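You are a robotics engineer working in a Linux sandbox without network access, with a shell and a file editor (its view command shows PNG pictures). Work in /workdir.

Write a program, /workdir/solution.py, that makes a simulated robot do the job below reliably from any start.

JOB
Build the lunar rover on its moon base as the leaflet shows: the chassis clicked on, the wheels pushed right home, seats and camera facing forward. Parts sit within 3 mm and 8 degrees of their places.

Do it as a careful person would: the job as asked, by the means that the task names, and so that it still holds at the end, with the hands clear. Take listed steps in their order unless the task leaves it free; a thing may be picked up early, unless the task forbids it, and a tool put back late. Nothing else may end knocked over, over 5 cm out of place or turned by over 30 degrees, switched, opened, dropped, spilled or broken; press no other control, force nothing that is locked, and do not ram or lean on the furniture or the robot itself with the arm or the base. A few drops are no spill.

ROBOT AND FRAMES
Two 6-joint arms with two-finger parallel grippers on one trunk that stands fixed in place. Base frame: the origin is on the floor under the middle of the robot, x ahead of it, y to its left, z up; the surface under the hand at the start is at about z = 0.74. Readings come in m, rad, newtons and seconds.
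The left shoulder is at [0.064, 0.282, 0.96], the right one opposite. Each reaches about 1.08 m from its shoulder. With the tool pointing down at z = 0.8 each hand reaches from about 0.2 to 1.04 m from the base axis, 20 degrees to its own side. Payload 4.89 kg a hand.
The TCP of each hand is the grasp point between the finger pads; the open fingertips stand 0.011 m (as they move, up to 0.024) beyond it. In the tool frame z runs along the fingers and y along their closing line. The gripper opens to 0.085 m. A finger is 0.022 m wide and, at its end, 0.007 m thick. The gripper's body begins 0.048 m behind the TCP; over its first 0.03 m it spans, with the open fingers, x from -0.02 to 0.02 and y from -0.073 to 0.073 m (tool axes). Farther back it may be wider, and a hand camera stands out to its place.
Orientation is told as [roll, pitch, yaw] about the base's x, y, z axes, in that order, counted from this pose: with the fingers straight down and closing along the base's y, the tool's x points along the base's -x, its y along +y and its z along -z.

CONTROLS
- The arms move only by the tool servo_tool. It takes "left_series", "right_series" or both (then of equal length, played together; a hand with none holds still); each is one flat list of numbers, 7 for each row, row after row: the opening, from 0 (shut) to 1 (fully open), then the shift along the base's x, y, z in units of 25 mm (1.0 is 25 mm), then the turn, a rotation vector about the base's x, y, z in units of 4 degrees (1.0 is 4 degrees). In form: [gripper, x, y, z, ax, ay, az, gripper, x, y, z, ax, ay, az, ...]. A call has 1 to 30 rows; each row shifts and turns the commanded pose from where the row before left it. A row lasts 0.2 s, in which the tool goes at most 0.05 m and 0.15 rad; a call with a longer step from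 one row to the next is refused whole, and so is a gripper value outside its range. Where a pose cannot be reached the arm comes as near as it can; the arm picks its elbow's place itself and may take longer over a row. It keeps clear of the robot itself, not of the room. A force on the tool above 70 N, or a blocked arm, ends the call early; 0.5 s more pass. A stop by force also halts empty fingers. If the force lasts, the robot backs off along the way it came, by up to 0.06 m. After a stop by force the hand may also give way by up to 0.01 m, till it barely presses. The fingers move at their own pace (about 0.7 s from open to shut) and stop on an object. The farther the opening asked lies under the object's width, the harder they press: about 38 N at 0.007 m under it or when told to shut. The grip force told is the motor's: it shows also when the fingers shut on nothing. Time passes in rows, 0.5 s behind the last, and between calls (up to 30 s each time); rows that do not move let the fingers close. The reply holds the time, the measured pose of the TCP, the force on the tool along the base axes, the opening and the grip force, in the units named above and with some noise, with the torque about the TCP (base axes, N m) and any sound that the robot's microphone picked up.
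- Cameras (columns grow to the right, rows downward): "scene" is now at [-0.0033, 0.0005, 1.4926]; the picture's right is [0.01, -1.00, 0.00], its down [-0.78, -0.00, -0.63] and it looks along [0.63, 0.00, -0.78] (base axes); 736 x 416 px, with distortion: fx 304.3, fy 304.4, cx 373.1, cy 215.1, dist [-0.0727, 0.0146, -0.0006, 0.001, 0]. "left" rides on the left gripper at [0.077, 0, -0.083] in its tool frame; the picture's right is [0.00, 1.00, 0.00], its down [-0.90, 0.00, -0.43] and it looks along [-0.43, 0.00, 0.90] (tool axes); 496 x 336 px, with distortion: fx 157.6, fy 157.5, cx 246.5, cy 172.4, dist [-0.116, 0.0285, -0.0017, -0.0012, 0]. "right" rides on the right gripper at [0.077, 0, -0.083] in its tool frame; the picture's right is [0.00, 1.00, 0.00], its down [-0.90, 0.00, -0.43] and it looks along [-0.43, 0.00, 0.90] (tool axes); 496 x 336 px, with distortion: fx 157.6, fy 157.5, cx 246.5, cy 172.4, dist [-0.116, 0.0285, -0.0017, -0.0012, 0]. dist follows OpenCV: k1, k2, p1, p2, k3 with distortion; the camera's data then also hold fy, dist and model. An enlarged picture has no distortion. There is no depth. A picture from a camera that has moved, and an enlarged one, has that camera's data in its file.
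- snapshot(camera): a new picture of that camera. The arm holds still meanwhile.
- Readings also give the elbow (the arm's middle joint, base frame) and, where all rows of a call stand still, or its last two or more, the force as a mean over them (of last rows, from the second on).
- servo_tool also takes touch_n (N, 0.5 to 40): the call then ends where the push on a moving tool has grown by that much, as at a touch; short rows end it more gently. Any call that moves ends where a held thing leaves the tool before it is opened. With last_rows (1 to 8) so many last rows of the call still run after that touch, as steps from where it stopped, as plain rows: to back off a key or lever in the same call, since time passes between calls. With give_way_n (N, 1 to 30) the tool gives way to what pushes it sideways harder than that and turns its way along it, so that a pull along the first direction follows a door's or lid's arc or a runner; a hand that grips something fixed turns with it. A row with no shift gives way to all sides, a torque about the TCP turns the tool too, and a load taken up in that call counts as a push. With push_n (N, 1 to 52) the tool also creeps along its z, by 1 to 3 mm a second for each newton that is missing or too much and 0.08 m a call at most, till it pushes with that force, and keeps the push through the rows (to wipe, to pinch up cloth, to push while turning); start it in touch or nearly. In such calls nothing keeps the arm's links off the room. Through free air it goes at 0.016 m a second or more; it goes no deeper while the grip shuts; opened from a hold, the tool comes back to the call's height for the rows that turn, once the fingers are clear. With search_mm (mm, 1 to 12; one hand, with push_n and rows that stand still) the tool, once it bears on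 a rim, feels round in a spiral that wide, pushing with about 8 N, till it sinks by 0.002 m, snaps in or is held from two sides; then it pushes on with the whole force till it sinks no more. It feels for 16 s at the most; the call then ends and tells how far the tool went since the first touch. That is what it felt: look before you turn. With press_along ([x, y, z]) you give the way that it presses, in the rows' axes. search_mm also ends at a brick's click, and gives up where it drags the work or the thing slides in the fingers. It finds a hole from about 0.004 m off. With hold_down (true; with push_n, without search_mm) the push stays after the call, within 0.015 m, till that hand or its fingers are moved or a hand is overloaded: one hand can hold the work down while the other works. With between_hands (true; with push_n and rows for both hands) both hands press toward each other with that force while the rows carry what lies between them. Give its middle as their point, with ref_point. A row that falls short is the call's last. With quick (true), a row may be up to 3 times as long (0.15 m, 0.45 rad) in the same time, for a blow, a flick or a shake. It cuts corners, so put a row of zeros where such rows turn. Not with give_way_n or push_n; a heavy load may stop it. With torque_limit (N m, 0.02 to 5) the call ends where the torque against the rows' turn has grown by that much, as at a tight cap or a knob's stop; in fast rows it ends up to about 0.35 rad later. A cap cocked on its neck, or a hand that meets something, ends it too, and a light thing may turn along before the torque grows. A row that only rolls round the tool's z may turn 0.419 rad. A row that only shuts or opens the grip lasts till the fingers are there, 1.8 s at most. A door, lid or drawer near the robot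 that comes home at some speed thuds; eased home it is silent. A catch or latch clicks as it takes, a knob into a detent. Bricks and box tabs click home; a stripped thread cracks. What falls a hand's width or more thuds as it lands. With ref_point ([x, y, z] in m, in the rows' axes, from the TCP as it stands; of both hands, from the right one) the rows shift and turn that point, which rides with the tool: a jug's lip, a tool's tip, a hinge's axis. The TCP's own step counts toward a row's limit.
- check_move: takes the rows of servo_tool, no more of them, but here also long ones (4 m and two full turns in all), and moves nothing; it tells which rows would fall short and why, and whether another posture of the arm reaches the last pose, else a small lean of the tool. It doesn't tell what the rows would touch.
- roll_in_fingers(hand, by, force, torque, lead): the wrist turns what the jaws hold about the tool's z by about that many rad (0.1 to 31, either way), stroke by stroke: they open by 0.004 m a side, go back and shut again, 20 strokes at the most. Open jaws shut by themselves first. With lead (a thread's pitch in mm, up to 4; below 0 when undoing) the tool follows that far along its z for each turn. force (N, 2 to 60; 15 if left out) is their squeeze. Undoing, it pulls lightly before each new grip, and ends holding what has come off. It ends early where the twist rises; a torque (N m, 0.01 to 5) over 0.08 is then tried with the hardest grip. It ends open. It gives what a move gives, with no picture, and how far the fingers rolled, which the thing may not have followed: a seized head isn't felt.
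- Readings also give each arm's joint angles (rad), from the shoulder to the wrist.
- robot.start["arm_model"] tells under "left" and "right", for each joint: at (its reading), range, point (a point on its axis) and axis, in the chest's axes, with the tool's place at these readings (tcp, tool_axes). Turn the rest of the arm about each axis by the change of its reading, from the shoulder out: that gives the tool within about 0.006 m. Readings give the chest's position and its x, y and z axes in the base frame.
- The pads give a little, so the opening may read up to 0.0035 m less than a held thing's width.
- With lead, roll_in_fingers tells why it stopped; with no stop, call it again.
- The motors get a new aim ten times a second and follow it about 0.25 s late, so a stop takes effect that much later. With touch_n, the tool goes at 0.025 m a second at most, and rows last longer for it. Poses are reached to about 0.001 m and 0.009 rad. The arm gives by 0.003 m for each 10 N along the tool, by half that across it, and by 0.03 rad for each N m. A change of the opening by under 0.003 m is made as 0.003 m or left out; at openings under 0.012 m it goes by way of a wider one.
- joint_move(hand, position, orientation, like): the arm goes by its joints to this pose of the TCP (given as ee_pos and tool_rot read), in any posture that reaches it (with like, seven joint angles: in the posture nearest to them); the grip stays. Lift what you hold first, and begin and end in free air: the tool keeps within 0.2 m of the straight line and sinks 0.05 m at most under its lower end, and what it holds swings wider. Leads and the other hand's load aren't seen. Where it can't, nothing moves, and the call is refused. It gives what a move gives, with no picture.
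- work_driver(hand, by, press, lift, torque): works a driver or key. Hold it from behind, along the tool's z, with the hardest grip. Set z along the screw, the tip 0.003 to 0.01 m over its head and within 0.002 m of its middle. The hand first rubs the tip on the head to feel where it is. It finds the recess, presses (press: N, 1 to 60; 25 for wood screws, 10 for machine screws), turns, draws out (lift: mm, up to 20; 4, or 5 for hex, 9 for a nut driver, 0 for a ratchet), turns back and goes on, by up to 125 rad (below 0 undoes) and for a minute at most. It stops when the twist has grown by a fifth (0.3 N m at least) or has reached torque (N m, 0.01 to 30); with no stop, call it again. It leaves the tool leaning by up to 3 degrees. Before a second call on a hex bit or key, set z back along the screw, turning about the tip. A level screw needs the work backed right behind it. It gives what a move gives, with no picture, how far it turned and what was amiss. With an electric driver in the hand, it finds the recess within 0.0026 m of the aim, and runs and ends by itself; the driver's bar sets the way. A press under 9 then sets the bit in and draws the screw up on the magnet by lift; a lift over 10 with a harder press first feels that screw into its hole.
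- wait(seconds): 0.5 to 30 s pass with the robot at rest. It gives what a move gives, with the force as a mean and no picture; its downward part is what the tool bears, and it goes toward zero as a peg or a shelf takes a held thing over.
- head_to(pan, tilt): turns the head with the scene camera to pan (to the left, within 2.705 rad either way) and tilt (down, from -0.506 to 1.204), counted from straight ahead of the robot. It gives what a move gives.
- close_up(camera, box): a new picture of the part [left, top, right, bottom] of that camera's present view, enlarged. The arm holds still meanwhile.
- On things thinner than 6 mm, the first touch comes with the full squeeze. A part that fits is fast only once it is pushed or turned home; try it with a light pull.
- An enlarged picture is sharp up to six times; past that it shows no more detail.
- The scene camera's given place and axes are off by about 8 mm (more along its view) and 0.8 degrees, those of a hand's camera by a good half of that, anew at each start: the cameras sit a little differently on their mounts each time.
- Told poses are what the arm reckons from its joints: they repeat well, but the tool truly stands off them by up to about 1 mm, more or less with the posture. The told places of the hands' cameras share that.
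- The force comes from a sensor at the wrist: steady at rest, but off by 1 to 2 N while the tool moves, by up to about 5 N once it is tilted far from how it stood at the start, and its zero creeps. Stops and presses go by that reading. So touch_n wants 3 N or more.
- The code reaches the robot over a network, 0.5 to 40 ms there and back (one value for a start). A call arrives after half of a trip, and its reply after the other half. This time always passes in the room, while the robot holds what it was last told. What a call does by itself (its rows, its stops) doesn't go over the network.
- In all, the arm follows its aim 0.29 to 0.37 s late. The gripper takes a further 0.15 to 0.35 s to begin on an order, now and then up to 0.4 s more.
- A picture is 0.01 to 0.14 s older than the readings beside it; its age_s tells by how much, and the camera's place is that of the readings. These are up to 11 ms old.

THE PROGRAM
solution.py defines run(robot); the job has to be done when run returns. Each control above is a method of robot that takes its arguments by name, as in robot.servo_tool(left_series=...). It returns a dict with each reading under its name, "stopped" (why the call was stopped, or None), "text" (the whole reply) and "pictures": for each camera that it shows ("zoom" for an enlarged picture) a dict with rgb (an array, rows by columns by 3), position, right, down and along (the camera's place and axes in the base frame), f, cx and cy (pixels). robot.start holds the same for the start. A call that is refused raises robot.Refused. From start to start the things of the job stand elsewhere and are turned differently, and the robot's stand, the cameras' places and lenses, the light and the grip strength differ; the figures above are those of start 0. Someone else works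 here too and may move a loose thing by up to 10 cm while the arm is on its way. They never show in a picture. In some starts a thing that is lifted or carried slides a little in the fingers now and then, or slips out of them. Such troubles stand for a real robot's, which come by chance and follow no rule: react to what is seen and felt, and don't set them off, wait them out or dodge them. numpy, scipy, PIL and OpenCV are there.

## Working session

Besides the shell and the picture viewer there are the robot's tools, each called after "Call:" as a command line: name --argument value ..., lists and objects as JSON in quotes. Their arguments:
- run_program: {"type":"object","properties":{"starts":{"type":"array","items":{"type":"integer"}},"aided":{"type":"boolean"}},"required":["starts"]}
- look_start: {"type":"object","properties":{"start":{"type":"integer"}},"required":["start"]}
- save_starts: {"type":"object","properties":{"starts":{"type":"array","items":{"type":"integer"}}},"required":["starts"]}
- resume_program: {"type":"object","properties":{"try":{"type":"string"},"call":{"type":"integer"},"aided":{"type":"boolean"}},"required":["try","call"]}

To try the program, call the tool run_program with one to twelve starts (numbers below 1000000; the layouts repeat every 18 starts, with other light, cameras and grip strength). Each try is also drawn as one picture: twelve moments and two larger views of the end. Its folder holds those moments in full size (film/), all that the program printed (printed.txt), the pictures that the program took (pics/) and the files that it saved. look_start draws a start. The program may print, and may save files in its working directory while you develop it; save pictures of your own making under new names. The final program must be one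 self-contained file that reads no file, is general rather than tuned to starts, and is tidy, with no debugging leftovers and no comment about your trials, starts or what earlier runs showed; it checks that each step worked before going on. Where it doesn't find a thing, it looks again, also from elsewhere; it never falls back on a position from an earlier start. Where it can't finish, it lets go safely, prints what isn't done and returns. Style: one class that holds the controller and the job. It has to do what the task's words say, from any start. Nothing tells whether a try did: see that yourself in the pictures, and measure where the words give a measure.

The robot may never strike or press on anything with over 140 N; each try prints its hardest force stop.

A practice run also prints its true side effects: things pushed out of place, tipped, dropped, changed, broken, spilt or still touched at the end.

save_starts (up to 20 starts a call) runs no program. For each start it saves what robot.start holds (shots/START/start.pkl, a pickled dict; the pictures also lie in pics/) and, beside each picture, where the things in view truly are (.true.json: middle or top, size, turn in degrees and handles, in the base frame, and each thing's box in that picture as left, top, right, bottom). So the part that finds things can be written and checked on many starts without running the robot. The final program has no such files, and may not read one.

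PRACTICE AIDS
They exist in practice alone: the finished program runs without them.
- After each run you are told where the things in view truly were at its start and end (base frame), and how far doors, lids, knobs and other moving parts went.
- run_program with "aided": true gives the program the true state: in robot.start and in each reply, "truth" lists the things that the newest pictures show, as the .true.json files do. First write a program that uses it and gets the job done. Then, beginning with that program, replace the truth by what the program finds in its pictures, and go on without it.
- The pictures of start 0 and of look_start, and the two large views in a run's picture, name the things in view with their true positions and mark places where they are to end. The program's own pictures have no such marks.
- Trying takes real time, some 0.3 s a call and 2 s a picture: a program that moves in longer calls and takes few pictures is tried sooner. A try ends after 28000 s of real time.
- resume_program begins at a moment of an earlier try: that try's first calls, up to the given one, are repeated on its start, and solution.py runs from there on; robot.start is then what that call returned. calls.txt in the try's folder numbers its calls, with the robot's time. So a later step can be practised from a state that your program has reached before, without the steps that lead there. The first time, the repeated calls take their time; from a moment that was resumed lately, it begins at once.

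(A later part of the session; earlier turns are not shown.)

View /tmp/m.png

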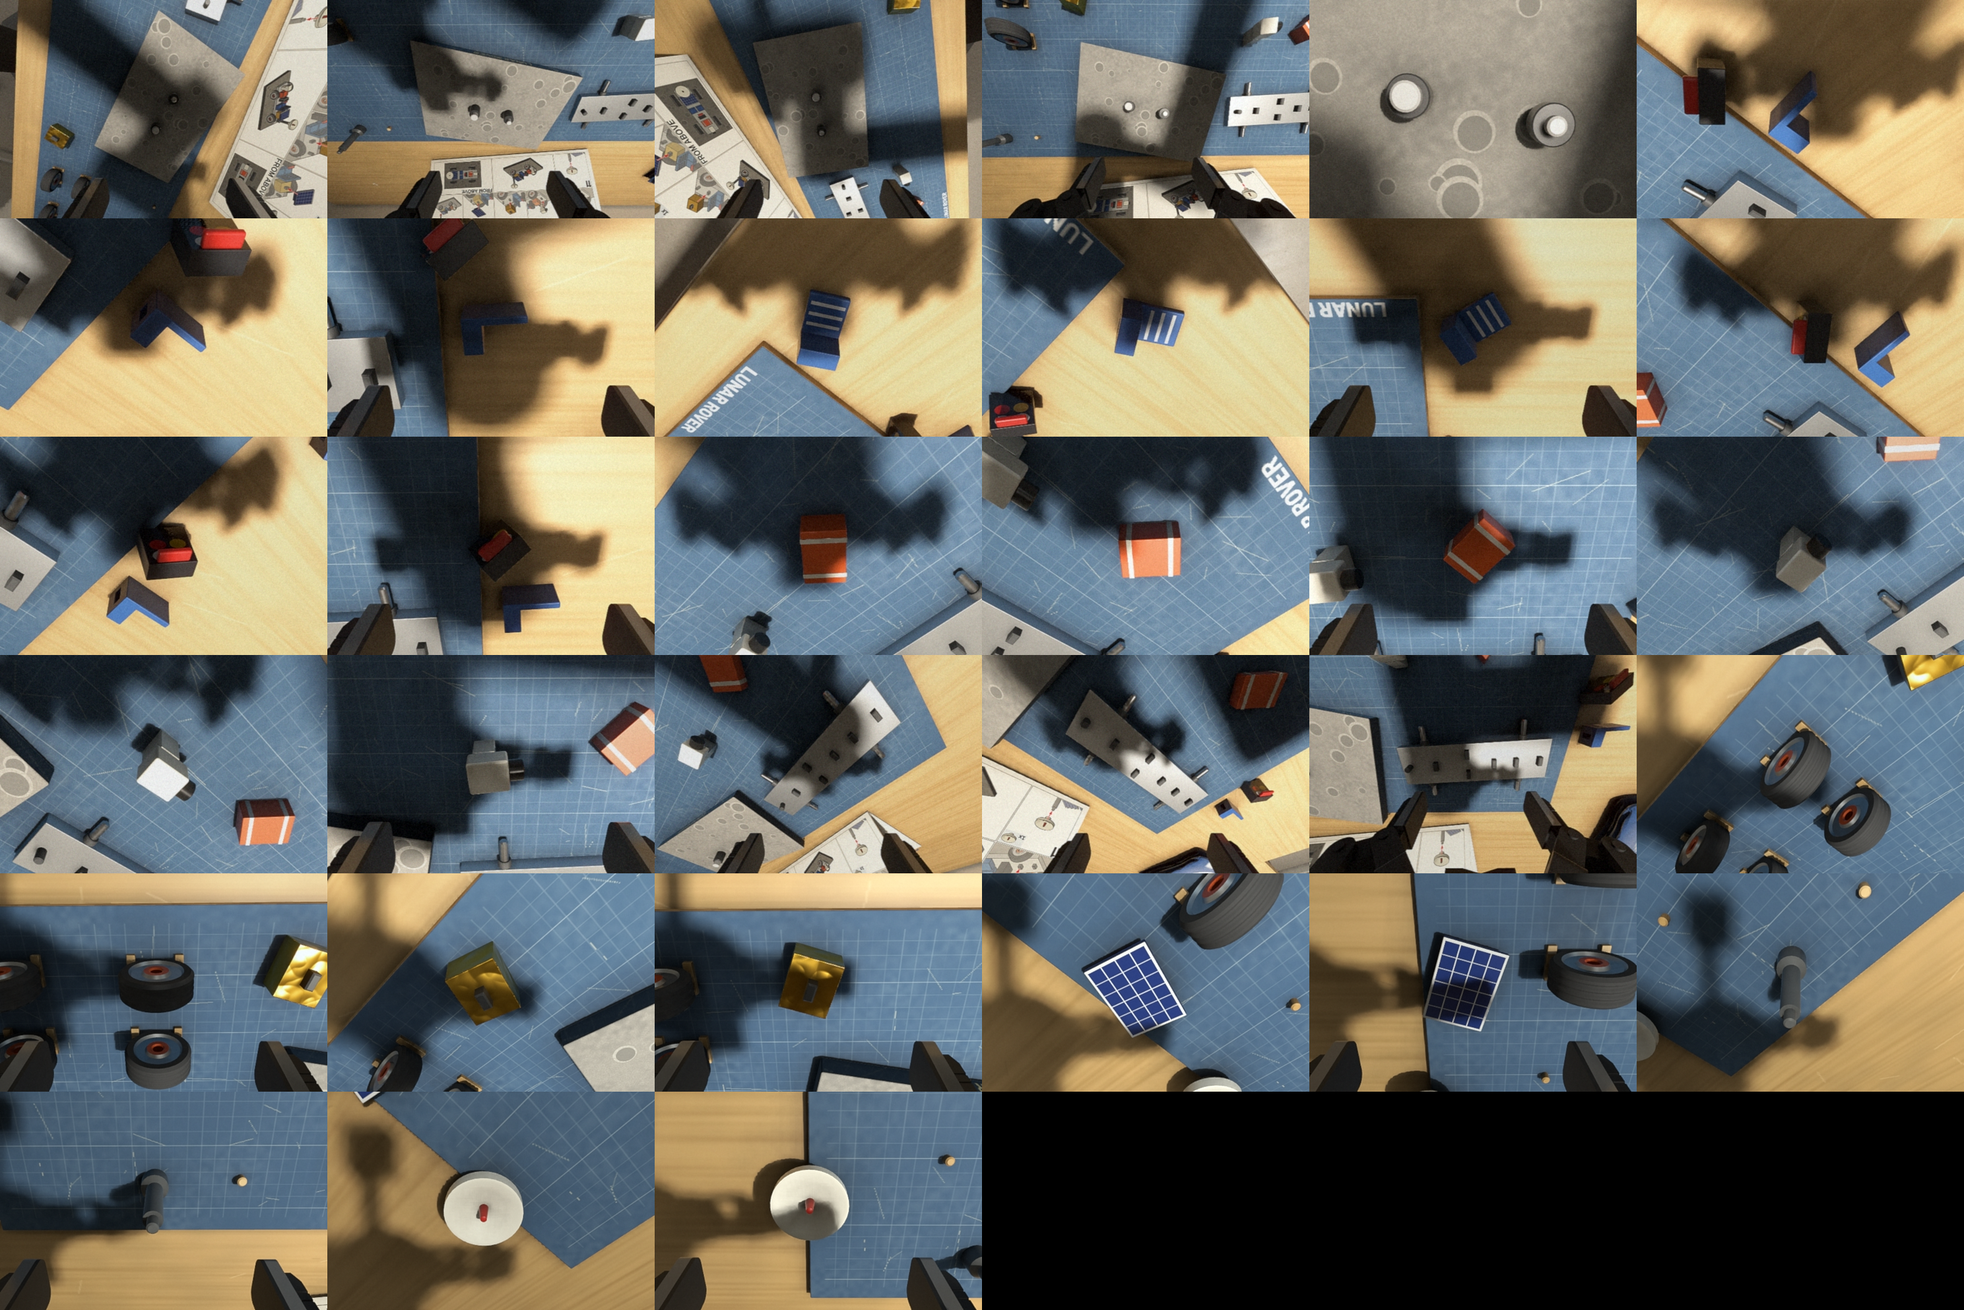

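Call:
run_program --starts '[54,55,56,58,59,60,63,64,65,66,67,68]' --aided true

```text
start 54: the program ran to its end; ended at 197 s after 184 calls; force stops 0; side effects: none; picture: runs/014_start54/film.png
truly, at the start (base frame, m): moon base middle [0.651, -0.018, 0.772], turned -95.0 degrees; rover wheel middle [0.497, -0.199, 0.772], turned -90.0 degrees; rover wheel middle [0.557, -0.199, 0.772], turned -90.0 degrees; rover wheel middle [0.497, -0.299, 0.772], turned -90.0 degrees; rover wheel middle [0.557, -0.299, 0.772], turned -90.0 degrees; rover seat middle [0.558, 0.384, 0.767], turned 127.0 degrees; rover seat middle [0.497, 0.35, 0.767], turned -95.0 degrees; control console middle [0.57, 0.315, 0.763], turned -88.0 degrees; sample chest middle [0.635, 0.414, 0.755], turned -170.0 degrees; rover camera middle [0.561, 0.222, 0.767], turned -78.0 degrees; battery block middle [0.488, -0.002, 0.763], turned -49.0 degrees; solar roof middle [0.767, -0.307, 0.755], turned -28.0 degrees; aerial mast middle [0.453, -0.314, 0.784], turned 7.0 degrees; aerial dish middle [0.579, -0.418, 0.755], turned -31.0 degrees; rover chassis middle [0.672, 0.27, 0.76], turned -87.0 degrees; rover board middle [0.612, 0.0, 0.748], turned -90.0 degrees
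truly, at the end (base frame, m): moon base middle [0.651, -0.018, 0.772], turned -95.0 degrees; rover wheel middle [0.497, -0.199, 0.772], turned -90.0 degrees; rover wheel middle [0.557, -0.199, 0.772], turned -90.0 degrees; rover wheel middle [0.497, -0.299, 0.772], turned -90.0 degrees; rover wheel middle [0.557, -0.299, 0.772], turned -90.0 degrees; rover seat middle [0.558, 0.384, 0.767], turned 127.0 degrees; rover seat middle [0.497, 0.35, 0.767], turned -95.0 degrees; control console middle [0.57, 0.315, 0.763], turned -88.0 degrees; sample chest middle [0.635, 0.414, 0.755], turned -170.0 degrees; rover camera middle [0.561, 0.222, 0.767], turned -78.0 degrees; battery block middle [0.488, -0.002, 0.763], turned -49.0 degrees; solar roof middle [0.767, -0.307, 0.755], turned -28.0 degrees; aerial mast middle [0.453, -0.314, 0.784], turned 7.0 degrees; aerial dish middle [0.579, -0.418, 0.755], turned -31.0 degrees; rover chassis middle [0.672, 0.27, 0.76], turned -87.0 degrees

start 55: the program ran to its end; ended at 194 s after 184 calls; force stops 0; side effects: none; picture: runs/014_start55/film.png
truly, at the start (base frame, m): moon base middle [0.672, -0.072, 0.772], turned 170.0 degrees; rover wheel middle [0.55, -0.307, 0.772], turned -90.0 degrees; rover wheel middle [0.61, -0.307, 0.772], turned -90.0 degrees; rover wheel middle [0.55, -0.407, 0.772], turned -90.0 degrees; rover wheel middle [0.61, -0.407, 0.772], turned -90.0 degrees; rover seat middle [0.593, 0.236, 0.767], turned -10.0 degrees; rover seat middle [0.515, 0.285, 0.767], turned 31.0 degrees; control console middle [0.649, 0.136, 0.763], turned -4.0 degrees; sample chest middle [0.594, 0.291, 0.758], turned 121.0 degrees; rover camera middle [0.634, 0.088, 0.767], turned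 106.0 degrees; battery block middle [0.58, 0.073, 0.763], turned -119.0 degrees; solar roof middle [0.691, -0.342, 0.755], turned 14.0 degrees; aerial mast middle [0.581, -0.211, 0.784], turned -143.0 degrees; aerial dish middle [0.822, -0.398, 0.763], turned 111.0 degrees; rover chassis middle [0.788, 0.205, 0.76], turned -10.0 degrees; rover board middle [0.665, -0.108, 0.748], turned -90.0 degrees
truly, at the end (base frame, m): moon base middle [0.672, -0.072, 0.772], turned 170.0 degrees; rover wheel middle [0.55, -0.307, 0.772], turned -90.0 degrees; rover wheel middle [0.61, -0.307, 0.772], turned -90.0 degrees; rover wheel middle [0.55, -0.407, 0.772], turned -90.0 degrees; rover wheel middle [0.61, -0.407, 0.772], turned -90.0 degrees; rover seat middle [0.593, 0.236, 0.767], turned -10.0 degrees; rover seat middle [0.515, 0.285, 0.767], turned 31.0 degrees; control console middle [0.649, 0.136, 0.763], turned -4.0 degrees; sample chest middle [0.594, 0.291, 0.758], turned 121.0 degrees; rover camera middle [0.634, 0.088, 0.767], turned 106.0 degrees; battery block middle [0.58, 0.073, 0.763], turned -119.0 degrees; solar roof middle [0.691, -0.342, 0.755], turned 14.0 degrees; aerial mast middle [0.581, -0.211, 0.784], turned -143.0 degrees; aerial dish middle [0.822, -0.398, 0.763], turned 111.0 degrees; rover chassis middle [0.788, 0.205, 0.76], turned -10.0 degrees

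start 56: the program ran to its end; ended at 190 s after 184 calls; force stops 0; side effects: none; picture: runs/014_start56/film.png
truly, at the start (base frame, m): moon base middle [0.641, -0.052, 0.772], turned -175.0 degrees; rover wheel middle [0.532, -0.207, 0.772], turned -91.0 degrees; rover wheel middle [0.592, -0.209, 0.772], turned -91.0 degrees; rover wheel middle [0.529, -0.307, 0.772], turned -91.0 degrees; rover wheel middle [0.589, -0.309, 0.772], turned -91.0 degrees; rover seat middle [0.609, 0.37, 0.767], turned -115.0 degrees; rover seat middle [0.514, 0.334, 0.767], turned 21.0 degrees; control console middle [0.607, 0.261, 0.763], turned -101.0 degrees; sample chest middle [0.546, 0.39, 0.758], turned -53.0 degrees; rover camera middle [0.624, 0.144, 0.767], turned 89.0 degrees; battery block middle [0.492, 0.248, 0.762], turned 111.0 degrees; solar roof middle [0.703, -0.364, 0.755], turned 25.0 degrees; aerial mast middle [0.807, 0.096, 0.784], turned -155.0 degrees; aerial dish middle [0.492, -0.355, 0.763], turned -174.0 degrees; rover chassis middle [0.729, 0.272, 0.76], turned 96.0 degrees; rover board middle [0.651, -0.012, 0.748], turned -91.0 degrees
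truly, at the end (base frame, m): moon base middle [0.641, -0.052, 0.772], turned -175.0 degrees; rover wheel middle [0.532, -0.207, 0.772], turned -91.0 degrees; rover wheel middle [0.592, -0.209, 0.772], turned -91.0 degrees; rover wheel middle [0.529, -0.307, 0.772], turned -91.0 degrees; rover wheel middle [0.589, -0.309, 0.772], turned -91.0 degrees; rover seat middle [0.609, 0.37, 0.767], turned -115.0 degrees; rover seat middle [0.514, 0.334, 0.767], turned 21.0 degrees; control console middle [0.607, 0.261, 0.763], turned -101.0 degrees; sample chest middle [0.546, 0.39, 0.758], turned -53.0 degrees; rover camera middle [0.624, 0.144, 0.767], turned 89.0 degrees; battery block middle [0.492, 0.248, 0.762], turned 111.0 degrees; solar roof middle [0.745, -0.288, 0.755], turned 16.0 degrees; aerial mast middle [0.807, 0.096, 0.784], turned -155.0 degrees; aerial dish middle [0.492, -0.355, 0.763], turned -174.0 degrees; rover chassis middle [0.729, 0.272, 0.76], turned 96.0 degrees

start 58: the program ran to its end; ended at 200 s after 184 calls; force stops 0; side effects: none; picture: runs/014_start58/film.png
truly, at the start (base frame, m): moon base middle [0.632, 0.1, 0.772], turned -90.0 degrees; rover wheel middle [0.497, -0.099, 0.772], turned -90.0 degrees; rover wheel middle [0.557, -0.099, 0.772], turned -90.0 degrees; rover wheel middle [0.497, -0.199, 0.772], turned -90.0 degrees; rover wheel middle [0.557, -0.199, 0.772], turned -90.0 degrees; rover seat middle [0.548, 0.421, 0.767], turned -84.0 degrees; rover seat middle [0.467, 0.488, 0.767], turned 157.0 degrees; control console middle [0.518, 0.323, 0.763], turned -45.0 degrees; sample chest middle [0.552, 0.507, 0.756], turned -21.0 degrees; rover camera middle [0.573, 0.283, 0.767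], turned -108.0 degrees; battery block middle [0.467, 0.04, 0.763], turned 123.0 degrees; solar roof middle [0.605, -0.278, 0.755], turned -84.0 degrees; aerial mast middle [0.633, -0.16, 0.784], turned -82.0 degrees; aerial dish middle [0.644, -0.096, 0.763], turned 128.0 degrees; rover chassis middle [0.748, 0.398, 0.76], turned -13.0 degrees; rover board middle [0.612, 0.1, 0.748], turned -90.0 degrees
truly, at the end (base frame, m): moon base middle [0.632, 0.1, 0.772], turned -90.0 degrees; rover wheel middle [0.497, -0.099, 0.772], turned -90.0 degrees; rover wheel middle [0.557, -0.099, 0.772], turned -90.0 degrees; rover wheel middle [0.497, -0.199, 0.772], turned -90.0 degrees; rover wheel middle [0.557, -0.199, 0.772], turned -90.0 degrees; rover seat middle [0.548, 0.421, 0.767], turned -84.0 degrees; rover seat middle [0.467, 0.488, 0.767], turned 157.0 degrees; control console middle [0.518, 0.323, 0.763], turned -45.0 degrees; sample chest middle [0.552, 0.507, 0.756], turned -21.0 degrees; rover camera middle [0.573, 0.283, 0.767], turned -108.0 degrees; battery block middle [0.467, 0.04, 0.763], turned 123.0 degrees; solar roof middle [0.605, -0.278, 0.755], turned -84.0 degrees; aerial mast middle [0.633, -0.16, 0.784], turned -82.0 degrees; aerial dish middle [0.644, -0.096, 0.763], turned 128.0 degrees; rover chassis middle [0.748, 0.398, 0.76], turned -13.0 degrees

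start 59: the program ran to its end; ended at 189 s after 184 calls; force stops 0; side effects: none; picture: runs/014_start59/film.png
truly, at the start (base frame, m): moon base middle [0.567, 0.063, 0.772], turned -92.0 degrees; rover wheel middle [0.426, -0.131, 0.772], turned -92.0 degrees; rover wheel middle [0.486, -0.133, 0.772], turned -92.0 degrees; rover wheel middle [0.423, -0.231, 0.772], turned -92.0 degrees; rover wheel middle [0.483, -0.233, 0.772], turned -92.0 degrees; rover seat middle [0.502, 0.45, 0.767], turned 174.0 degrees; rover seat middle [0.451, 0.386, 0.767], turned 1.0 degrees; control console middle [0.512, 0.375, 0.763], turned 72.0 degrees; sample chest middle [0.458, 0.337, 0.758], turned 62.0 degrees; rover camera middle [0.507, 0.285, 0.767], turned -14.0 degrees; battery block middle [0.707, 0.341, 0.763], turned -172.0 degrees; solar roof middle [0.407, 0.043, 0.755], turned 66.0 degrees; aerial mast middle [0.447, -0.054, 0.784], turned -92.0 degrees; aerial dish middle [0.677, -0.146, 0.763], turned 173.0 degrees; rover chassis middle [0.615, 0.332, 0.76], turned -89.0 degrees; rover board middle [0.547, 0.064, 0.748], turned -92.0 degrees
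truly, at the end (base frame, m): moon base middle [0.567, 0.063, 0.772], turned -92.0 degrees; rover wheel middle [0.426, -0.131, 0.772], turned -92.0 degrees; rover wheel middle [0.486, -0.133, 0.772], turned -92.0 degrees; rover wheel middle [0.423, -0.231, 0.772], turned -92.0 degrees; rover wheel middle [0.483, -0.233, 0.772], turned -92.0 degrees; rover seat middle [0.502, 0.45, 0.767], turned 174.0 degrees; rover seat middle [0.451, 0.386, 0.767], turned 1.0 degrees; control console middle [0.512, 0.375, 0.763], turned 72.0 degrees; sample chest middle [0.458, 0.337, 0.758], turned 62.0 degrees; rover camera middle [0.507, 0.285, 0.767], turned -14.0 degrees; battery block middle [0.707, 0.341, 0.763], turned -172.0 degrees; solar roof middle [0.407, 0.043, 0.755], turned 66.0 degrees; aerial mast middle [0.447, -0.054, 0.784], turned -92.0 degrees; aerial dish middle [0.677, -0.146, 0.763], turned 173.0 degrees; rover chassis middle [0.615, 0.332, 0.76], turned -89.0 degrees

start 60: the program ran to its end; ended at 204 s after 184 calls; force stops 0; side effects: none; picture: runs/014_start60/film.png
truly, at the start (base frame, m): moon base middle [0.654, 0.034, 0.772], turned -90.0 degrees; rover wheel middle [0.52, -0.165, 0.772], turned -90.0 degrees; rover wheel middle [0.58, -0.165, 0.772], turned -90.0 degrees; rover wheel middle [0.52, -0.265, 0.772], turned -90.0 degrees; rover wheel middle [0.58, -0.265, 0.772], turned -90.0 degrees; rover seat middle [0.57, 0.379, 0.767], turned 125.0 degrees; rover seat middle [0.539, 0.436, 0.767], turned -80.0 degrees; control console middle [0.659, 0.329, 0.763], turned 28.0 degrees; sample chest middle [0.618, 0.442, 0.756], turned -179.0 degrees; rover camera middle [0.611, 0.252, 0.767], turned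 157.0 degrees; battery block middle [0.776, 0.155, 0.763], turned -7.0 degrees; solar roof middle [0.522, -0.012, 0.755], turned -132.0 degrees; aerial mast middle [0.718, -0.135, 0.784], turned 14.0 degrees; aerial dish middle [0.737, -0.305, 0.763], turned -134.0 degrees; rover chassis middle [0.757, 0.361, 0.76], turned 86.0 degrees; rover board middle [0.634, 0.034, 0.748], turned -90.0 degrees
truly, at the end (base frame, m): moon base middle [0.654, 0.034, 0.772], turned -90.0 degrees; rover wheel middle [0.52, -0.165, 0.772], turned -90.0 degrees; rover wheel middle [0.58, -0.165, 0.772], turned -90.0 degrees; rover wheel middle [0.52, -0.265, 0.772], turned -90.0 degrees; rover wheel middle [0.58, -0.265, 0.772], turned -90.0 degrees; rover seat middle [0.57, 0.379, 0.767], turned 125.0 degrees; rover seat middle [0.539, 0.436, 0.767], turned -80.0 degrees; control console middle [0.659, 0.329, 0.763], turned 28.0 degrees; sample chest middle [0.618, 0.442, 0.756], turned -179.0 degrees; rover camera middle [0.696, 0.19, 0.759], turned 145.0 degrees; battery block middle [0.776, 0.155, 0.763], turned -7.0 degrees; solar roof middle [0.522, -0.012, 0.755], turned -132.0 degrees; aerial mast middle [0.718, -0.135, 0.784], turned 14.0 degrees; aerial dish middle [0.737, -0.305, 0.763], turned -134.0 degrees; rover chassis middle [0.757, 0.361, 0.76], turned 86.0 degrees

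start 63: the program ran to its end; ended at 192 s after 184 calls; force stops 0; side effects: none; picture: runs/014_start63/film.png
truly, at the start (base frame, m): moon base middle [0.693, -0.028, 0.772], turned -89.0 degrees; rover wheel middle [0.497, -0.299, 0.772], turned -90.0 degrees; rover wheel middle [0.557, -0.299, 0.772], turned -90.0 degrees; rover wheel middle [0.497, -0.399, 0.772], turned -90.0 degrees; rover wheel middle [0.557, -0.399, 0.772], turned -90.0 degrees; rover seat middle [0.643, 0.276, 0.767], turned 74.0 degrees; rover seat middle [0.467, 0.316, 0.759], turned -108.0 degrees; control console middle [0.548, 0.227, 0.763], turned 42.0 degrees; sample chest middle [0.468, 0.235, 0.758], turned -29.0 degrees; rover camera middle [0.516, 0.118, 0.767], turned 12.0 degrees; battery block middle [0.516, 0.023, 0.763], turned 137.0 degrees; solar roof middle [0.646, -0.241, 0.755], turned -177.0 degrees; aerial mast middle [0.822, -0.384, 0.748], turned 92.0 degrees; aerial dish middle [0.691, -0.497, 0.763], turned -115.0 degrees; rover chassis middle [0.706, 0.187, 0.76], turned -179.0 degrees; rover board middle [0.612, -0.1, 0.748], turned -90.0 degrees
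truly, at the end (base frame, m): moon base middle [0.693, -0.028, 0.772], turned -89.0 degrees; rover wheel middle [0.497, -0.299, 0.772], turned -90.0 degrees; rover wheel middle [0.557, -0.299, 0.772], turned -90.0 degrees; rover wheel middle [0.497, -0.399, 0.772], turned -90.0 degrees; rover wheel middle [0.557, -0.399, 0.772], turned -90.0 degrees; rover seat middle [0.643, 0.276, 0.767], turned 74.0 degrees; rover seat middle [0.467, 0.316, 0.759], turned -108.0 degrees; control console middle [0.548, 0.227, 0.763], turned 42.0 degrees; sample chest middle [0.468, 0.235, 0.758], turned -29.0 degrees; rover camera middle [0.516, 0.118, 0.767], turned 12.0 degrees; battery block middle [0.516, 0.023, 0.763], turned 137.0 degrees; solar roof middle [0.646, -0.241, 0.755], turned -177.0 degrees; aerial mast middle [0.822, -0.384, 0.748], turned 92.0 degrees; aerial dish middle [0.691, -0.497, 0.763], turned -115.0 degrees; rover chassis middle [0.706, 0.187, 0.76], turned -179.0 degrees

start 64: the program ran to its end; ended at 198 s after 184 calls; force stops 0; side effects: none; picture: runs/014_start64/film.png
truly, at the start (base frame, m): moon base middle [0.665, -0.02, 0.772], turned 7.0 degrees; rover wheel middle [0.535, -0.274, 0.772], turned -89.0 degrees; rover wheel middle [0.595, -0.273, 0.772], turned -89.0 degrees; rover wheel middle [0.536, -0.374, 0.772], turned -89.0 degrees; rover wheel middle [0.596, -0.373, 0.772], turned -89.0 degrees; rover seat middle [0.608, 0.274, 0.767], turned -54.0 degrees; rover seat middle [0.551, 0.302, 0.767], turned 55.0 degrees; control console middle [0.545, 0.246, 0.763], turned -32.0 degrees; sample chest middle [0.627, 0.31, 0.758], turned 131.0 degrees; rover camera middle [0.584, 0.122, 0.767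], turned -83.0 degrees; battery block middle [0.489, 0.208, 0.763], turned -22.0 degrees; solar roof middle [0.492, -0.415, 0.755], turned 164.0 degrees; aerial mast middle [0.528, -0.195, 0.784], turned -96.0 degrees; aerial dish middle [0.731, -0.485, 0.757], turned -130.0 degrees; rover chassis middle [0.766, 0.246, 0.76], turned -158.0 degrees; rover board middle [0.647, -0.074, 0.748], turned -89.0 degrees
truly, at the end (base frame, m): moon base middle [0.665, -0.02, 0.772], turned 7.0 degrees; rover wheel middle [0.535, -0.274, 0.772], turned -89.0 degrees; rover wheel middle [0.595, -0.273, 0.772], turned -89.0 degrees; rover wheel middle [0.536, -0.374, 0.772], turned -89.0 degrees; rover wheel middle [0.596, -0.373, 0.772], turned -89.0 degrees; rover seat middle [0.608, 0.274, 0.767], turned -54.0 degrees; rover seat middle [0.551, 0.302, 0.767], turned 55.0 degrees; control console middle [0.545, 0.246, 0.763], turned -32.0 degrees; sample chest middle [0.627, 0.31, 0.758], turned 131.0 degrees; rover camera middle [0.584, 0.122, 0.767], turned -83.0 degrees; battery block middle [0.489, 0.208, 0.763], turned -22.0 degrees; solar roof middle [0.492, -0.415, 0.755], turned 164.0 degrees; aerial mast middle [0.528, -0.195, 0.784], turned -96.0 degrees; aerial dish middle [0.731, -0.485, 0.757], turned -130.0 degrees; rover chassis middle [0.766, 0.246, 0.76], turned -158.0 degrees

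start 65: the program ran to its end; ended at 192 s after 184 calls; force stops 0; side effects: none; picture: runs/014_start65/film.png
truly, at the start (base frame, m): moon base middle [0.732, -0.05, 0.772], turned -90.0 degrees; rover wheel middle [0.597, -0.249, 0.772], turned -90.0 degrees; rover wheel middle [0.657, -0.249, 0.772], turned -90.0 degrees; rover wheel middle [0.597, -0.349, 0.772], turned -90.0 degrees; rover wheel middle [0.657, -0.349, 0.772], turned -90.0 degrees; rover seat middle [0.643, 0.294, 0.767], turned 175.0 degrees; rover seat middle [0.583, 0.293, 0.767], turned -62.0 degrees; control console middle [0.583, 0.383, 0.751], turned 83.0 degrees; sample chest middle [0.611, 0.237, 0.758], turned 45.0 degrees; rover camera middle [0.662, 0.143, 0.767], turned 15.0 degrees; battery block middle [0.857, 0.044, 0.763], turned -28.0 degrees; solar roof middle [0.541, -0.24, 0.752], turned -170.0 degrees; aerial mast middle [0.751, -0.415, 0.784], turned -5.0 degrees; aerial dish middle [0.599, -0.439, 0.763], turned -135.0 degrees; rover chassis middle [0.772, 0.22, 0.76], turned -87.0 degrees; rover board middle [0.712, -0.05, 0.748], turned -90.0 degrees
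truly, at the end (base frame, m): moon base middle [0.732, -0.05, 0.772], turned -90.0 degrees; rover wheel middle [0.597, -0.249, 0.772], turned -90.0 degrees; rover wheel middle [0.657, -0.249, 0.772], turned -90.0 degrees; rover wheel middle [0.597, -0.349, 0.772], turned -90.0 degrees; rover wheel middle [0.657, -0.349, 0.772], turned -90.0 degrees; rover seat middle [0.643, 0.294, 0.767], turned 175.0 degrees; rover seat middle [0.583, 0.293, 0.767], turned -62.0 degrees; control console middle [0.583, 0.383, 0.751], turned 83.0 degrees; sample chest middle [0.611, 0.237, 0.758], turned 45.0 degrees; rover camera middle [0.662, 0.143, 0.767], turned 15.0 degrees; battery block middle [0.857, 0.044, 0.763], turned -28.0 degrees; solar roof middle [0.541, -0.24, 0.752], turned -170.0 degrees; aerial mast middle [0.751, -0.415, 0.784], turned -5.0 degrees; aerial dish middle [0.599, -0.439, 0.763], turned -135.0 degrees; rover chassis middle [0.772, 0.22, 0.76], turned -87.0 degrees

start 66: the program ran to its end; ended at 196 s after 184 calls; force stops 0; side effects: none; picture: runs/014_start66/film.png
truly, at the start (base frame, m): moon base middle [0.732, 0.094, 0.772], turned 170.0 degrees; rover wheel middle [0.597, -0.149, 0.772], turned -90.0 degrees; rover wheel middle [0.657, -0.149, 0.772], turned -90.0 degrees; rover wheel middle [0.597, -0.249, 0.772], turned -90.0 degrees; rover wheel middle [0.657, -0.249, 0.772], turned -90.0 degrees; rover seat middle [0.637, 0.474, 0.752], turned 172.0 degrees; rover seat middle [0.584, 0.449, 0.767], turned -165.0 degrees; control console middle [0.696, 0.31, 0.763], turned -55.0 degrees; sample chest middle [0.57, 0.342, 0.758], turned 149.0 degrees; rover camera middle [0.651, 0.246, 0.767],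 turned -84.0 degrees; battery block middle [0.565, 0.244, 0.763], turned 176.0 degrees; solar roof middle [0.689, -0.07, 0.755], turned -130.0 degrees; aerial mast middle [0.538, -0.328, 0.776], turned -172.0 degrees; aerial dish middle [0.836, -0.223, 0.763], turned 154.0 degrees; rover chassis middle [0.781, 0.417, 0.76], turned -173.0 degrees; rover board middle [0.712, 0.05, 0.748], turned -90.0 degrees
truly, at the end (base frame, m): moon base middle [0.732, 0.094, 0.772], turned 170.0 degrees; rover wheel middle [0.597, -0.149, 0.772], turned -90.0 degrees; rover wheel middle [0.657, -0.149, 0.772], turned -90.0 degrees; rover wheel middle [0.597, -0.249, 0.772], turned -90.0 degrees; rover wheel middle [0.657, -0.249, 0.772], turned -90.0 degrees; rover seat middle [0.637, 0.474, 0.752], turned 172.0 degrees; rover seat middle [0.584, 0.449, 0.767], turned -165.0 degrees; control console middle [0.696, 0.31, 0.763], turned -55.0 degrees; sample chest middle [0.57, 0.342, 0.758], turned 149.0 degrees; rover camera middle [0.651, 0.246, 0.767], turned -84.0 degrees; battery block middle [0.565, 0.244, 0.763], turned 176.0 degrees; solar roof middle [0.689, -0.07, 0.755], turned -130.0 degrees; aerial mast middle [0.538, -0.328, 0.776], turned -172.0 degrees; aerial dish middle [0.836, -0.223, 0.763], turned 154.0 degrees; rover chassis middle [0.781, 0.417, 0.76], turned -173.0 degrees

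start 67: the program ran to its end; ended at 203 s after 184 calls; force stops 0; side effects: none; picture: runs/014_start67/film.png
truly, at the start (base frame, m): moon base middle [0.632, 0.05, 0.772], turned -90.0 degrees; rover wheel middle [0.497, -0.149, 0.772], turned -90.0 degrees; rover wheel middle [0.557, -0.149, 0.772], turned -90.0 degrees; rover wheel middle [0.497, -0.249, 0.772], turned -90.0 degrees; rover wheel middle [0.557, -0.249, 0.772], turned -90.0 degrees; rover seat middle [0.567, 0.4, 0.767], turned -82.0 degrees; rover seat middle [0.496, 0.36, 0.767], turned 88.0 degrees; control console middle [0.503, 0.319, 0.763], turned 170.0 degrees; sample chest middle [0.568, 0.449, 0.758], turned 37.0 degrees; rover camera middle [0.576, 0.221, 0.767], turned -4.0 degrees; battery block middle [0.443, 0.058, 0.761], turned -98.0 degrees; solar roof middle [0.756, -0.22, 0.755], turned -160.0 degrees; aerial mast middle [0.75, -0.14, 0.784], turned -73.0 degrees; aerial dish middle [0.613, -0.27, 0.763], turned -149.0 degrees; rover chassis middle [0.672, 0.32, 0.76], turned -87.0 degrees; rover board middle [0.612, 0.05, 0.748], turned -90.0 degrees
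truly, at the end (base frame, m): moon base middle [0.632, 0.05, 0.772], turned -90.0 degrees; rover wheel middle [0.497, -0.149, 0.772], turned -90.0 degrees; rover wheel middle [0.557, -0.149, 0.772], turned -90.0 degrees; rover wheel middle [0.497, -0.249, 0.772], turned -90.0 degrees; rover wheel middle [0.557, -0.249, 0.772], turned -90.0 degrees; rover seat middle [0.567, 0.4, 0.767], turned -82.0 degrees; rover seat middle [0.496, 0.36, 0.767], turned 88.0 degrees; control console middle [0.503, 0.319, 0.763], turned 170.0 degrees; sample chest middle [0.568, 0.449, 0.758], turned 37.0 degrees; rover camera middle [0.576, 0.221, 0.767], turned -4.0 degrees; battery block middle [0.443, 0.058, 0.761], turned -98.0 degrees; solar roof middle [0.756, -0.22, 0.755], turned -160.0 degrees; aerial mast middle [0.75, -0.14, 0.784], turned -73.0 degrees; aerial dish middle [0.613, -0.27, 0.763], turned -149.0 degrees; rover chassis middle [0.672, 0.32, 0.76], turned -87.0 degrees

start 68: the program ran to its end; ended at 200 s after 184 calls; force stops 0; side effects: none; picture: runs/014_start68/film.png
truly, at the start (base frame, m): moon base middle [0.582, 0.0, 0.772], turned -90.0 degrees; rover wheel middle [0.447, -0.199, 0.772], turned -90.0 degrees; rover wheel middle [0.507, -0.199, 0.772], turned -90.0 degrees; rover wheel middle [0.447, -0.299, 0.772], turned -90.0 degrees; rover wheel middle [0.507, -0.299, 0.772], turned -90.0 degrees; rover seat middle [0.505, 0.415, 0.764], turned -146.0 degrees; rover seat middle [0.476, 0.362, 0.767], turned -2.0 degrees; control console middle [0.48, 0.283, 0.763], turned -21.0 degrees; sample chest middle [0.453, 0.416, 0.755], turned 149.0 degrees; rover camera middle [0.539, 0.152, 0.767], turned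 -4.0 degrees; battery block middle [0.472, 0.156, 0.763], turned 85.0 degrees; solar roof middle [0.395, 0.047, 0.753], turned -33.0 degrees; aerial mast middle [0.593, -0.288, 0.784], turned -180.0 degrees; aerial dish middle [0.541, -0.412, 0.757], turned 131.0 degrees; rover chassis middle [0.632, 0.303, 0.76], turned 67.0 degrees; rover board middle [0.562, 0.0, 0.748], turned -90.0 degrees
truly, at the end (base frame, m): moon base middle [0.582, 0.0, 0.772], turned -90.0 degrees; rover wheel middle [0.447, -0.199, 0.772], turned -90.0 degrees; rover wheel middle [0.507, -0.199, 0.772], turned -90.0 degrees; rover wheel middle [0.447, -0.299, 0.772], turned -90.0 degrees; rover wheel middle [0.507, -0.299, 0.772], turned -90.0 degrees; rover seat middle [0.505, 0.415, 0.764], turned -146.0 degrees; rover seat middle [0.476, 0.362, 0.767], turned -2.0 degrees; control console middle [0.48, 0.283, 0.763], turned -21.0 degrees; sample chest middle [0.453, 0.416, 0.755], turned 149.0 degrees; rover camera middle [0.539, 0.152, 0.767], turned -4.0 degrees; battery block middle [0.472, 0.156, 0.763], turned 85.0 degrees; solar roof middle [0.395, 0.047, 0.753], turned -33.0 degrees; aerial mast middle [0.593, -0.288, 0.784], turned -180.0 degrees; aerial dish middle [0.541, -0.412, 0.757], turned 131.0 degrees; rover chassis middle [0.632, 0.303, 0.76], turned 67.0 degrees
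```

Call:
run_program --starts '[69,70,71]' --aided true

```text
start 69: the program ran to its end; ended at 196 s after 184 calls; force stops 0; side effects: none; picture: runs/015_start69/film.png
truly, at the start (base frame, m): moon base middle [0.557, -0.032, 0.772], turned 81.0 degrees; rover wheel middle [0.397, -0.249, 0.772], turned -90.0 degrees; rover wheel middle [0.457, -0.249, 0.772], turned -90.0 degrees; rover wheel middle [0.397, -0.349, 0.772], turned -90.0 degrees; rover wheel middle [0.457, -0.349, 0.772], turned -90.0 degrees; rover seat middle [0.448, 0.367, 0.759], turned -31.0 degrees; rover seat middle [0.394, 0.334, 0.767], turned -32.0 degrees; control console middle [0.512, 0.352, 0.763], turned 104.0 degrees; sample chest middle [0.446, 0.218, 0.758], turned -1.0 degrees; rover camera middle [0.45, 0.172, 0.767], turned -10.0 degrees; battery block middle [0.396, 0.105, 0.763], turned 7.0 degrees; solar roof middle [0.639, -0.36, 0.755], turned 52.0 degrees; aerial mast middle [0.382, -0.047, 0.784], turned -55.0 degrees; aerial dish middle [0.334, -0.175, 0.755], turned -60.0 degrees; rover chassis middle [0.572, 0.22, 0.76], turned -87.0 degrees; rover leaflet middle [0.799, 0.058, 0.873], turned -89.0 degrees
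truly, at the end (base frame, m): moon base middle [0.557, -0.032, 0.772], turned 81.0 degrees; rover wheel middle [0.397, -0.249, 0.772], turned -90.0 degrees; rover wheel middle [0.457, -0.249, 0.772], turned -90.0 degrees; rover wheel middle [0.397, -0.349, 0.772], turned -90.0 degrees; rover wheel middle [0.457, -0.349, 0.772], turned -90.0 degrees; rover seat middle [0.448, 0.367, 0.759], turned -31.0 degrees; rover seat middle [0.394, 0.334, 0.767], turned -32.0 degrees; control console middle [0.512, 0.352, 0.763], turned 104.0 degrees; sample chest middle [0.446, 0.218, 0.758], turned -1.0 degrees; rover camera middle [0.45, 0.172, 0.767], turned -10.0 degrees; battery block middle [0.396, 0.105, 0.763], turned 7.0 degrees; solar roof middle [0.639, -0.36, 0.755], turned 52.0 degrees; aerial mast middle [0.382, -0.047, 0.784], turned -55.0 degrees; aerial dish middle [0.334, -0.175, 0.755], turned -60.0 degrees; rover chassis middle [0.572, 0.22, 0.76], turned -87.0 degrees; folded blue t-shirt middle [0.737, 0.54, 0.771], turned -89.0 degrees

start 70: the program ran to its end; ended at 192 s after 184 calls; force stops 0; side effects: none; picture: runs/015_start70/film.png
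truly, at the start (base frame, m): moon base middle [0.633, 0.034, 0.772], turned -90.0 degrees; rover wheel middle [0.498, -0.165, 0.772], turned -90.0 degrees; rover wheel middle [0.558, -0.165, 0.772], turned -90.0 degrees; rover wheel middle [0.499, -0.265, 0.772], turned -90.0 degrees; rover wheel middle [0.559, -0.265, 0.772], turned -90.0 degrees; rover seat middle [0.567, 0.384, 0.767], turned -82.0 degrees; rover seat middle [0.506, 0.449, 0.759], turned -107.0 degrees; control console middle [0.566, 0.451, 0.751], turned -91.0 degrees; sample chest middle [0.488, 0.327, 0.758], turned -56.0 degrees; rover camera middle [0.555, 0.206, 0.767], turned -128.0 degrees; battery block middle [0.439, 0.131, 0.76], turned -46.0 degrees; solar roof middle [0.535, -0.337, 0.755], turned -179.0 degrees; aerial mast middle [0.472, -0.34, 0.784], turned 6.0 degrees; aerial dish middle [0.618, -0.24, 0.763], turned 146.0 degrees; rover chassis middle [0.672, 0.304, 0.76], turned -87.0 degrees; rover board middle [0.613, 0.034, 0.748], turned -90.0 degrees
truly, at the end (base frame, m): moon base middle [0.633, 0.034, 0.772], turned -90.0 degrees; rover wheel middle [0.498, -0.165, 0.772], turned -90.0 degrees; rover wheel middle [0.558, -0.165, 0.772], turned -90.0 degrees; rover wheel middle [0.499, -0.265, 0.772], turned -90.0 degrees; rover wheel middle [0.559, -0.265, 0.772], turned -90.0 degrees; rover seat middle [0.567, 0.384, 0.767], turned -82.0 degrees; rover seat middle [0.506, 0.449, 0.759], turned -107.0 degrees; control console middle [0.566, 0.451, 0.751], turned -91.0 degrees; sample chest middle [0.488, 0.327, 0.758], turned -56.0 degrees; rover camera middle [0.555, 0.206, 0.767], turned -128.0 degrees; battery block middle [0.439, 0.131, 0.76], turned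 -46.0 degrees; solar roof middle [0.535, -0.337, 0.755], turned -179.0 degrees; aerial mast middle [0.472, -0.34, 0.784], turned 6.0 degrees; aerial dish middle [0.618, -0.24, 0.763], turned 146.0 degrees; rover chassis middle [0.672, 0.304, 0.76], turned -87.0 degrees

start 71: the program ran to its end; ended at 198 s after 184 calls; force stops 0; side effects: none; picture: runs/015_start71/film.png
truly, at the start (base frame, m): moon base middle [0.672, -0.114, 0.772], turned -91.0 degrees; rover wheel middle [0.533, -0.31, 0.772], turned -91.0 degrees; rover wheel middle [0.593, -0.311, 0.772], turned -91.0 degrees; rover wheel middle [0.531, -0.41, 0.772], turned -91.0 degrees; rover wheel middle [0.591, -0.411, 0.772], turned -91.0 degrees; rover seat middle [0.572, 0.317, 0.752], turned -136.0 degrees; rover seat middle [0.556, 0.22, 0.767], turned -78.0 degrees; control console middle [0.589, 0.14, 0.763], turned 7.0 degrees; sample chest middle [0.611, 0.23, 0.758], turned 109.0 degrees; rover camera middle [0.595, 0.084, 0.767], turned -85.0 degrees; battery block middle [0.512, -0.03, 0.763], turned 97.0 degrees; solar roof middle [0.504, -0.505, 0.755], turned 114.0 degrees; aerial mast middle [0.787, -0.378, 0.784], turned -138.0 degrees; aerial dish middle [0.768, -0.473, 0.763], turned -89.0 degrees; rover chassis middle [0.717, 0.155, 0.76], turned -88.0 degrees; rover board middle [0.652, -0.114, 0.748], turned -91.0 degrees
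truly, at the end (base frame, m): moon base middle [0.672, -0.114, 0.772], turned -91.0 degrees; rover wheel middle [0.533, -0.31, 0.772], turned -91.0 degrees; rover wheel middle [0.593, -0.311, 0.772], turned -91.0 degrees; rover wheel middle [0.531, -0.41, 0.772], turned -91.0 degrees; rover wheel middle [0.591, -0.411, 0.772], turned -91.0 degrees; rover seat middle [0.572, 0.317, 0.752], turned -136.0 degrees; rover seat middle [0.556, 0.22, 0.767], turned -78.0 degrees; control console middle [0.589, 0.14, 0.763], turned 7.0 degrees; sample chest middle [0.611, 0.23, 0.758], turned 109.0 degrees; rover camera middle [0.595, 0.084, 0.767], turned -85.0 degrees; battery block middle [0.512, -0.03, 0.763], turned 97.0 degrees; solar roof middle [0.504, -0.505, 0.755], turned 114.0 degrees; aerial mast middle [0.787, -0.378, 0.784], turned -138.0 degrees; aerial dish middle [0.768, -0.473, 0.763], turned -89.0 degrees; rover chassis middle [0.717, 0.155, 0.76], turned -88.0 degrees
```

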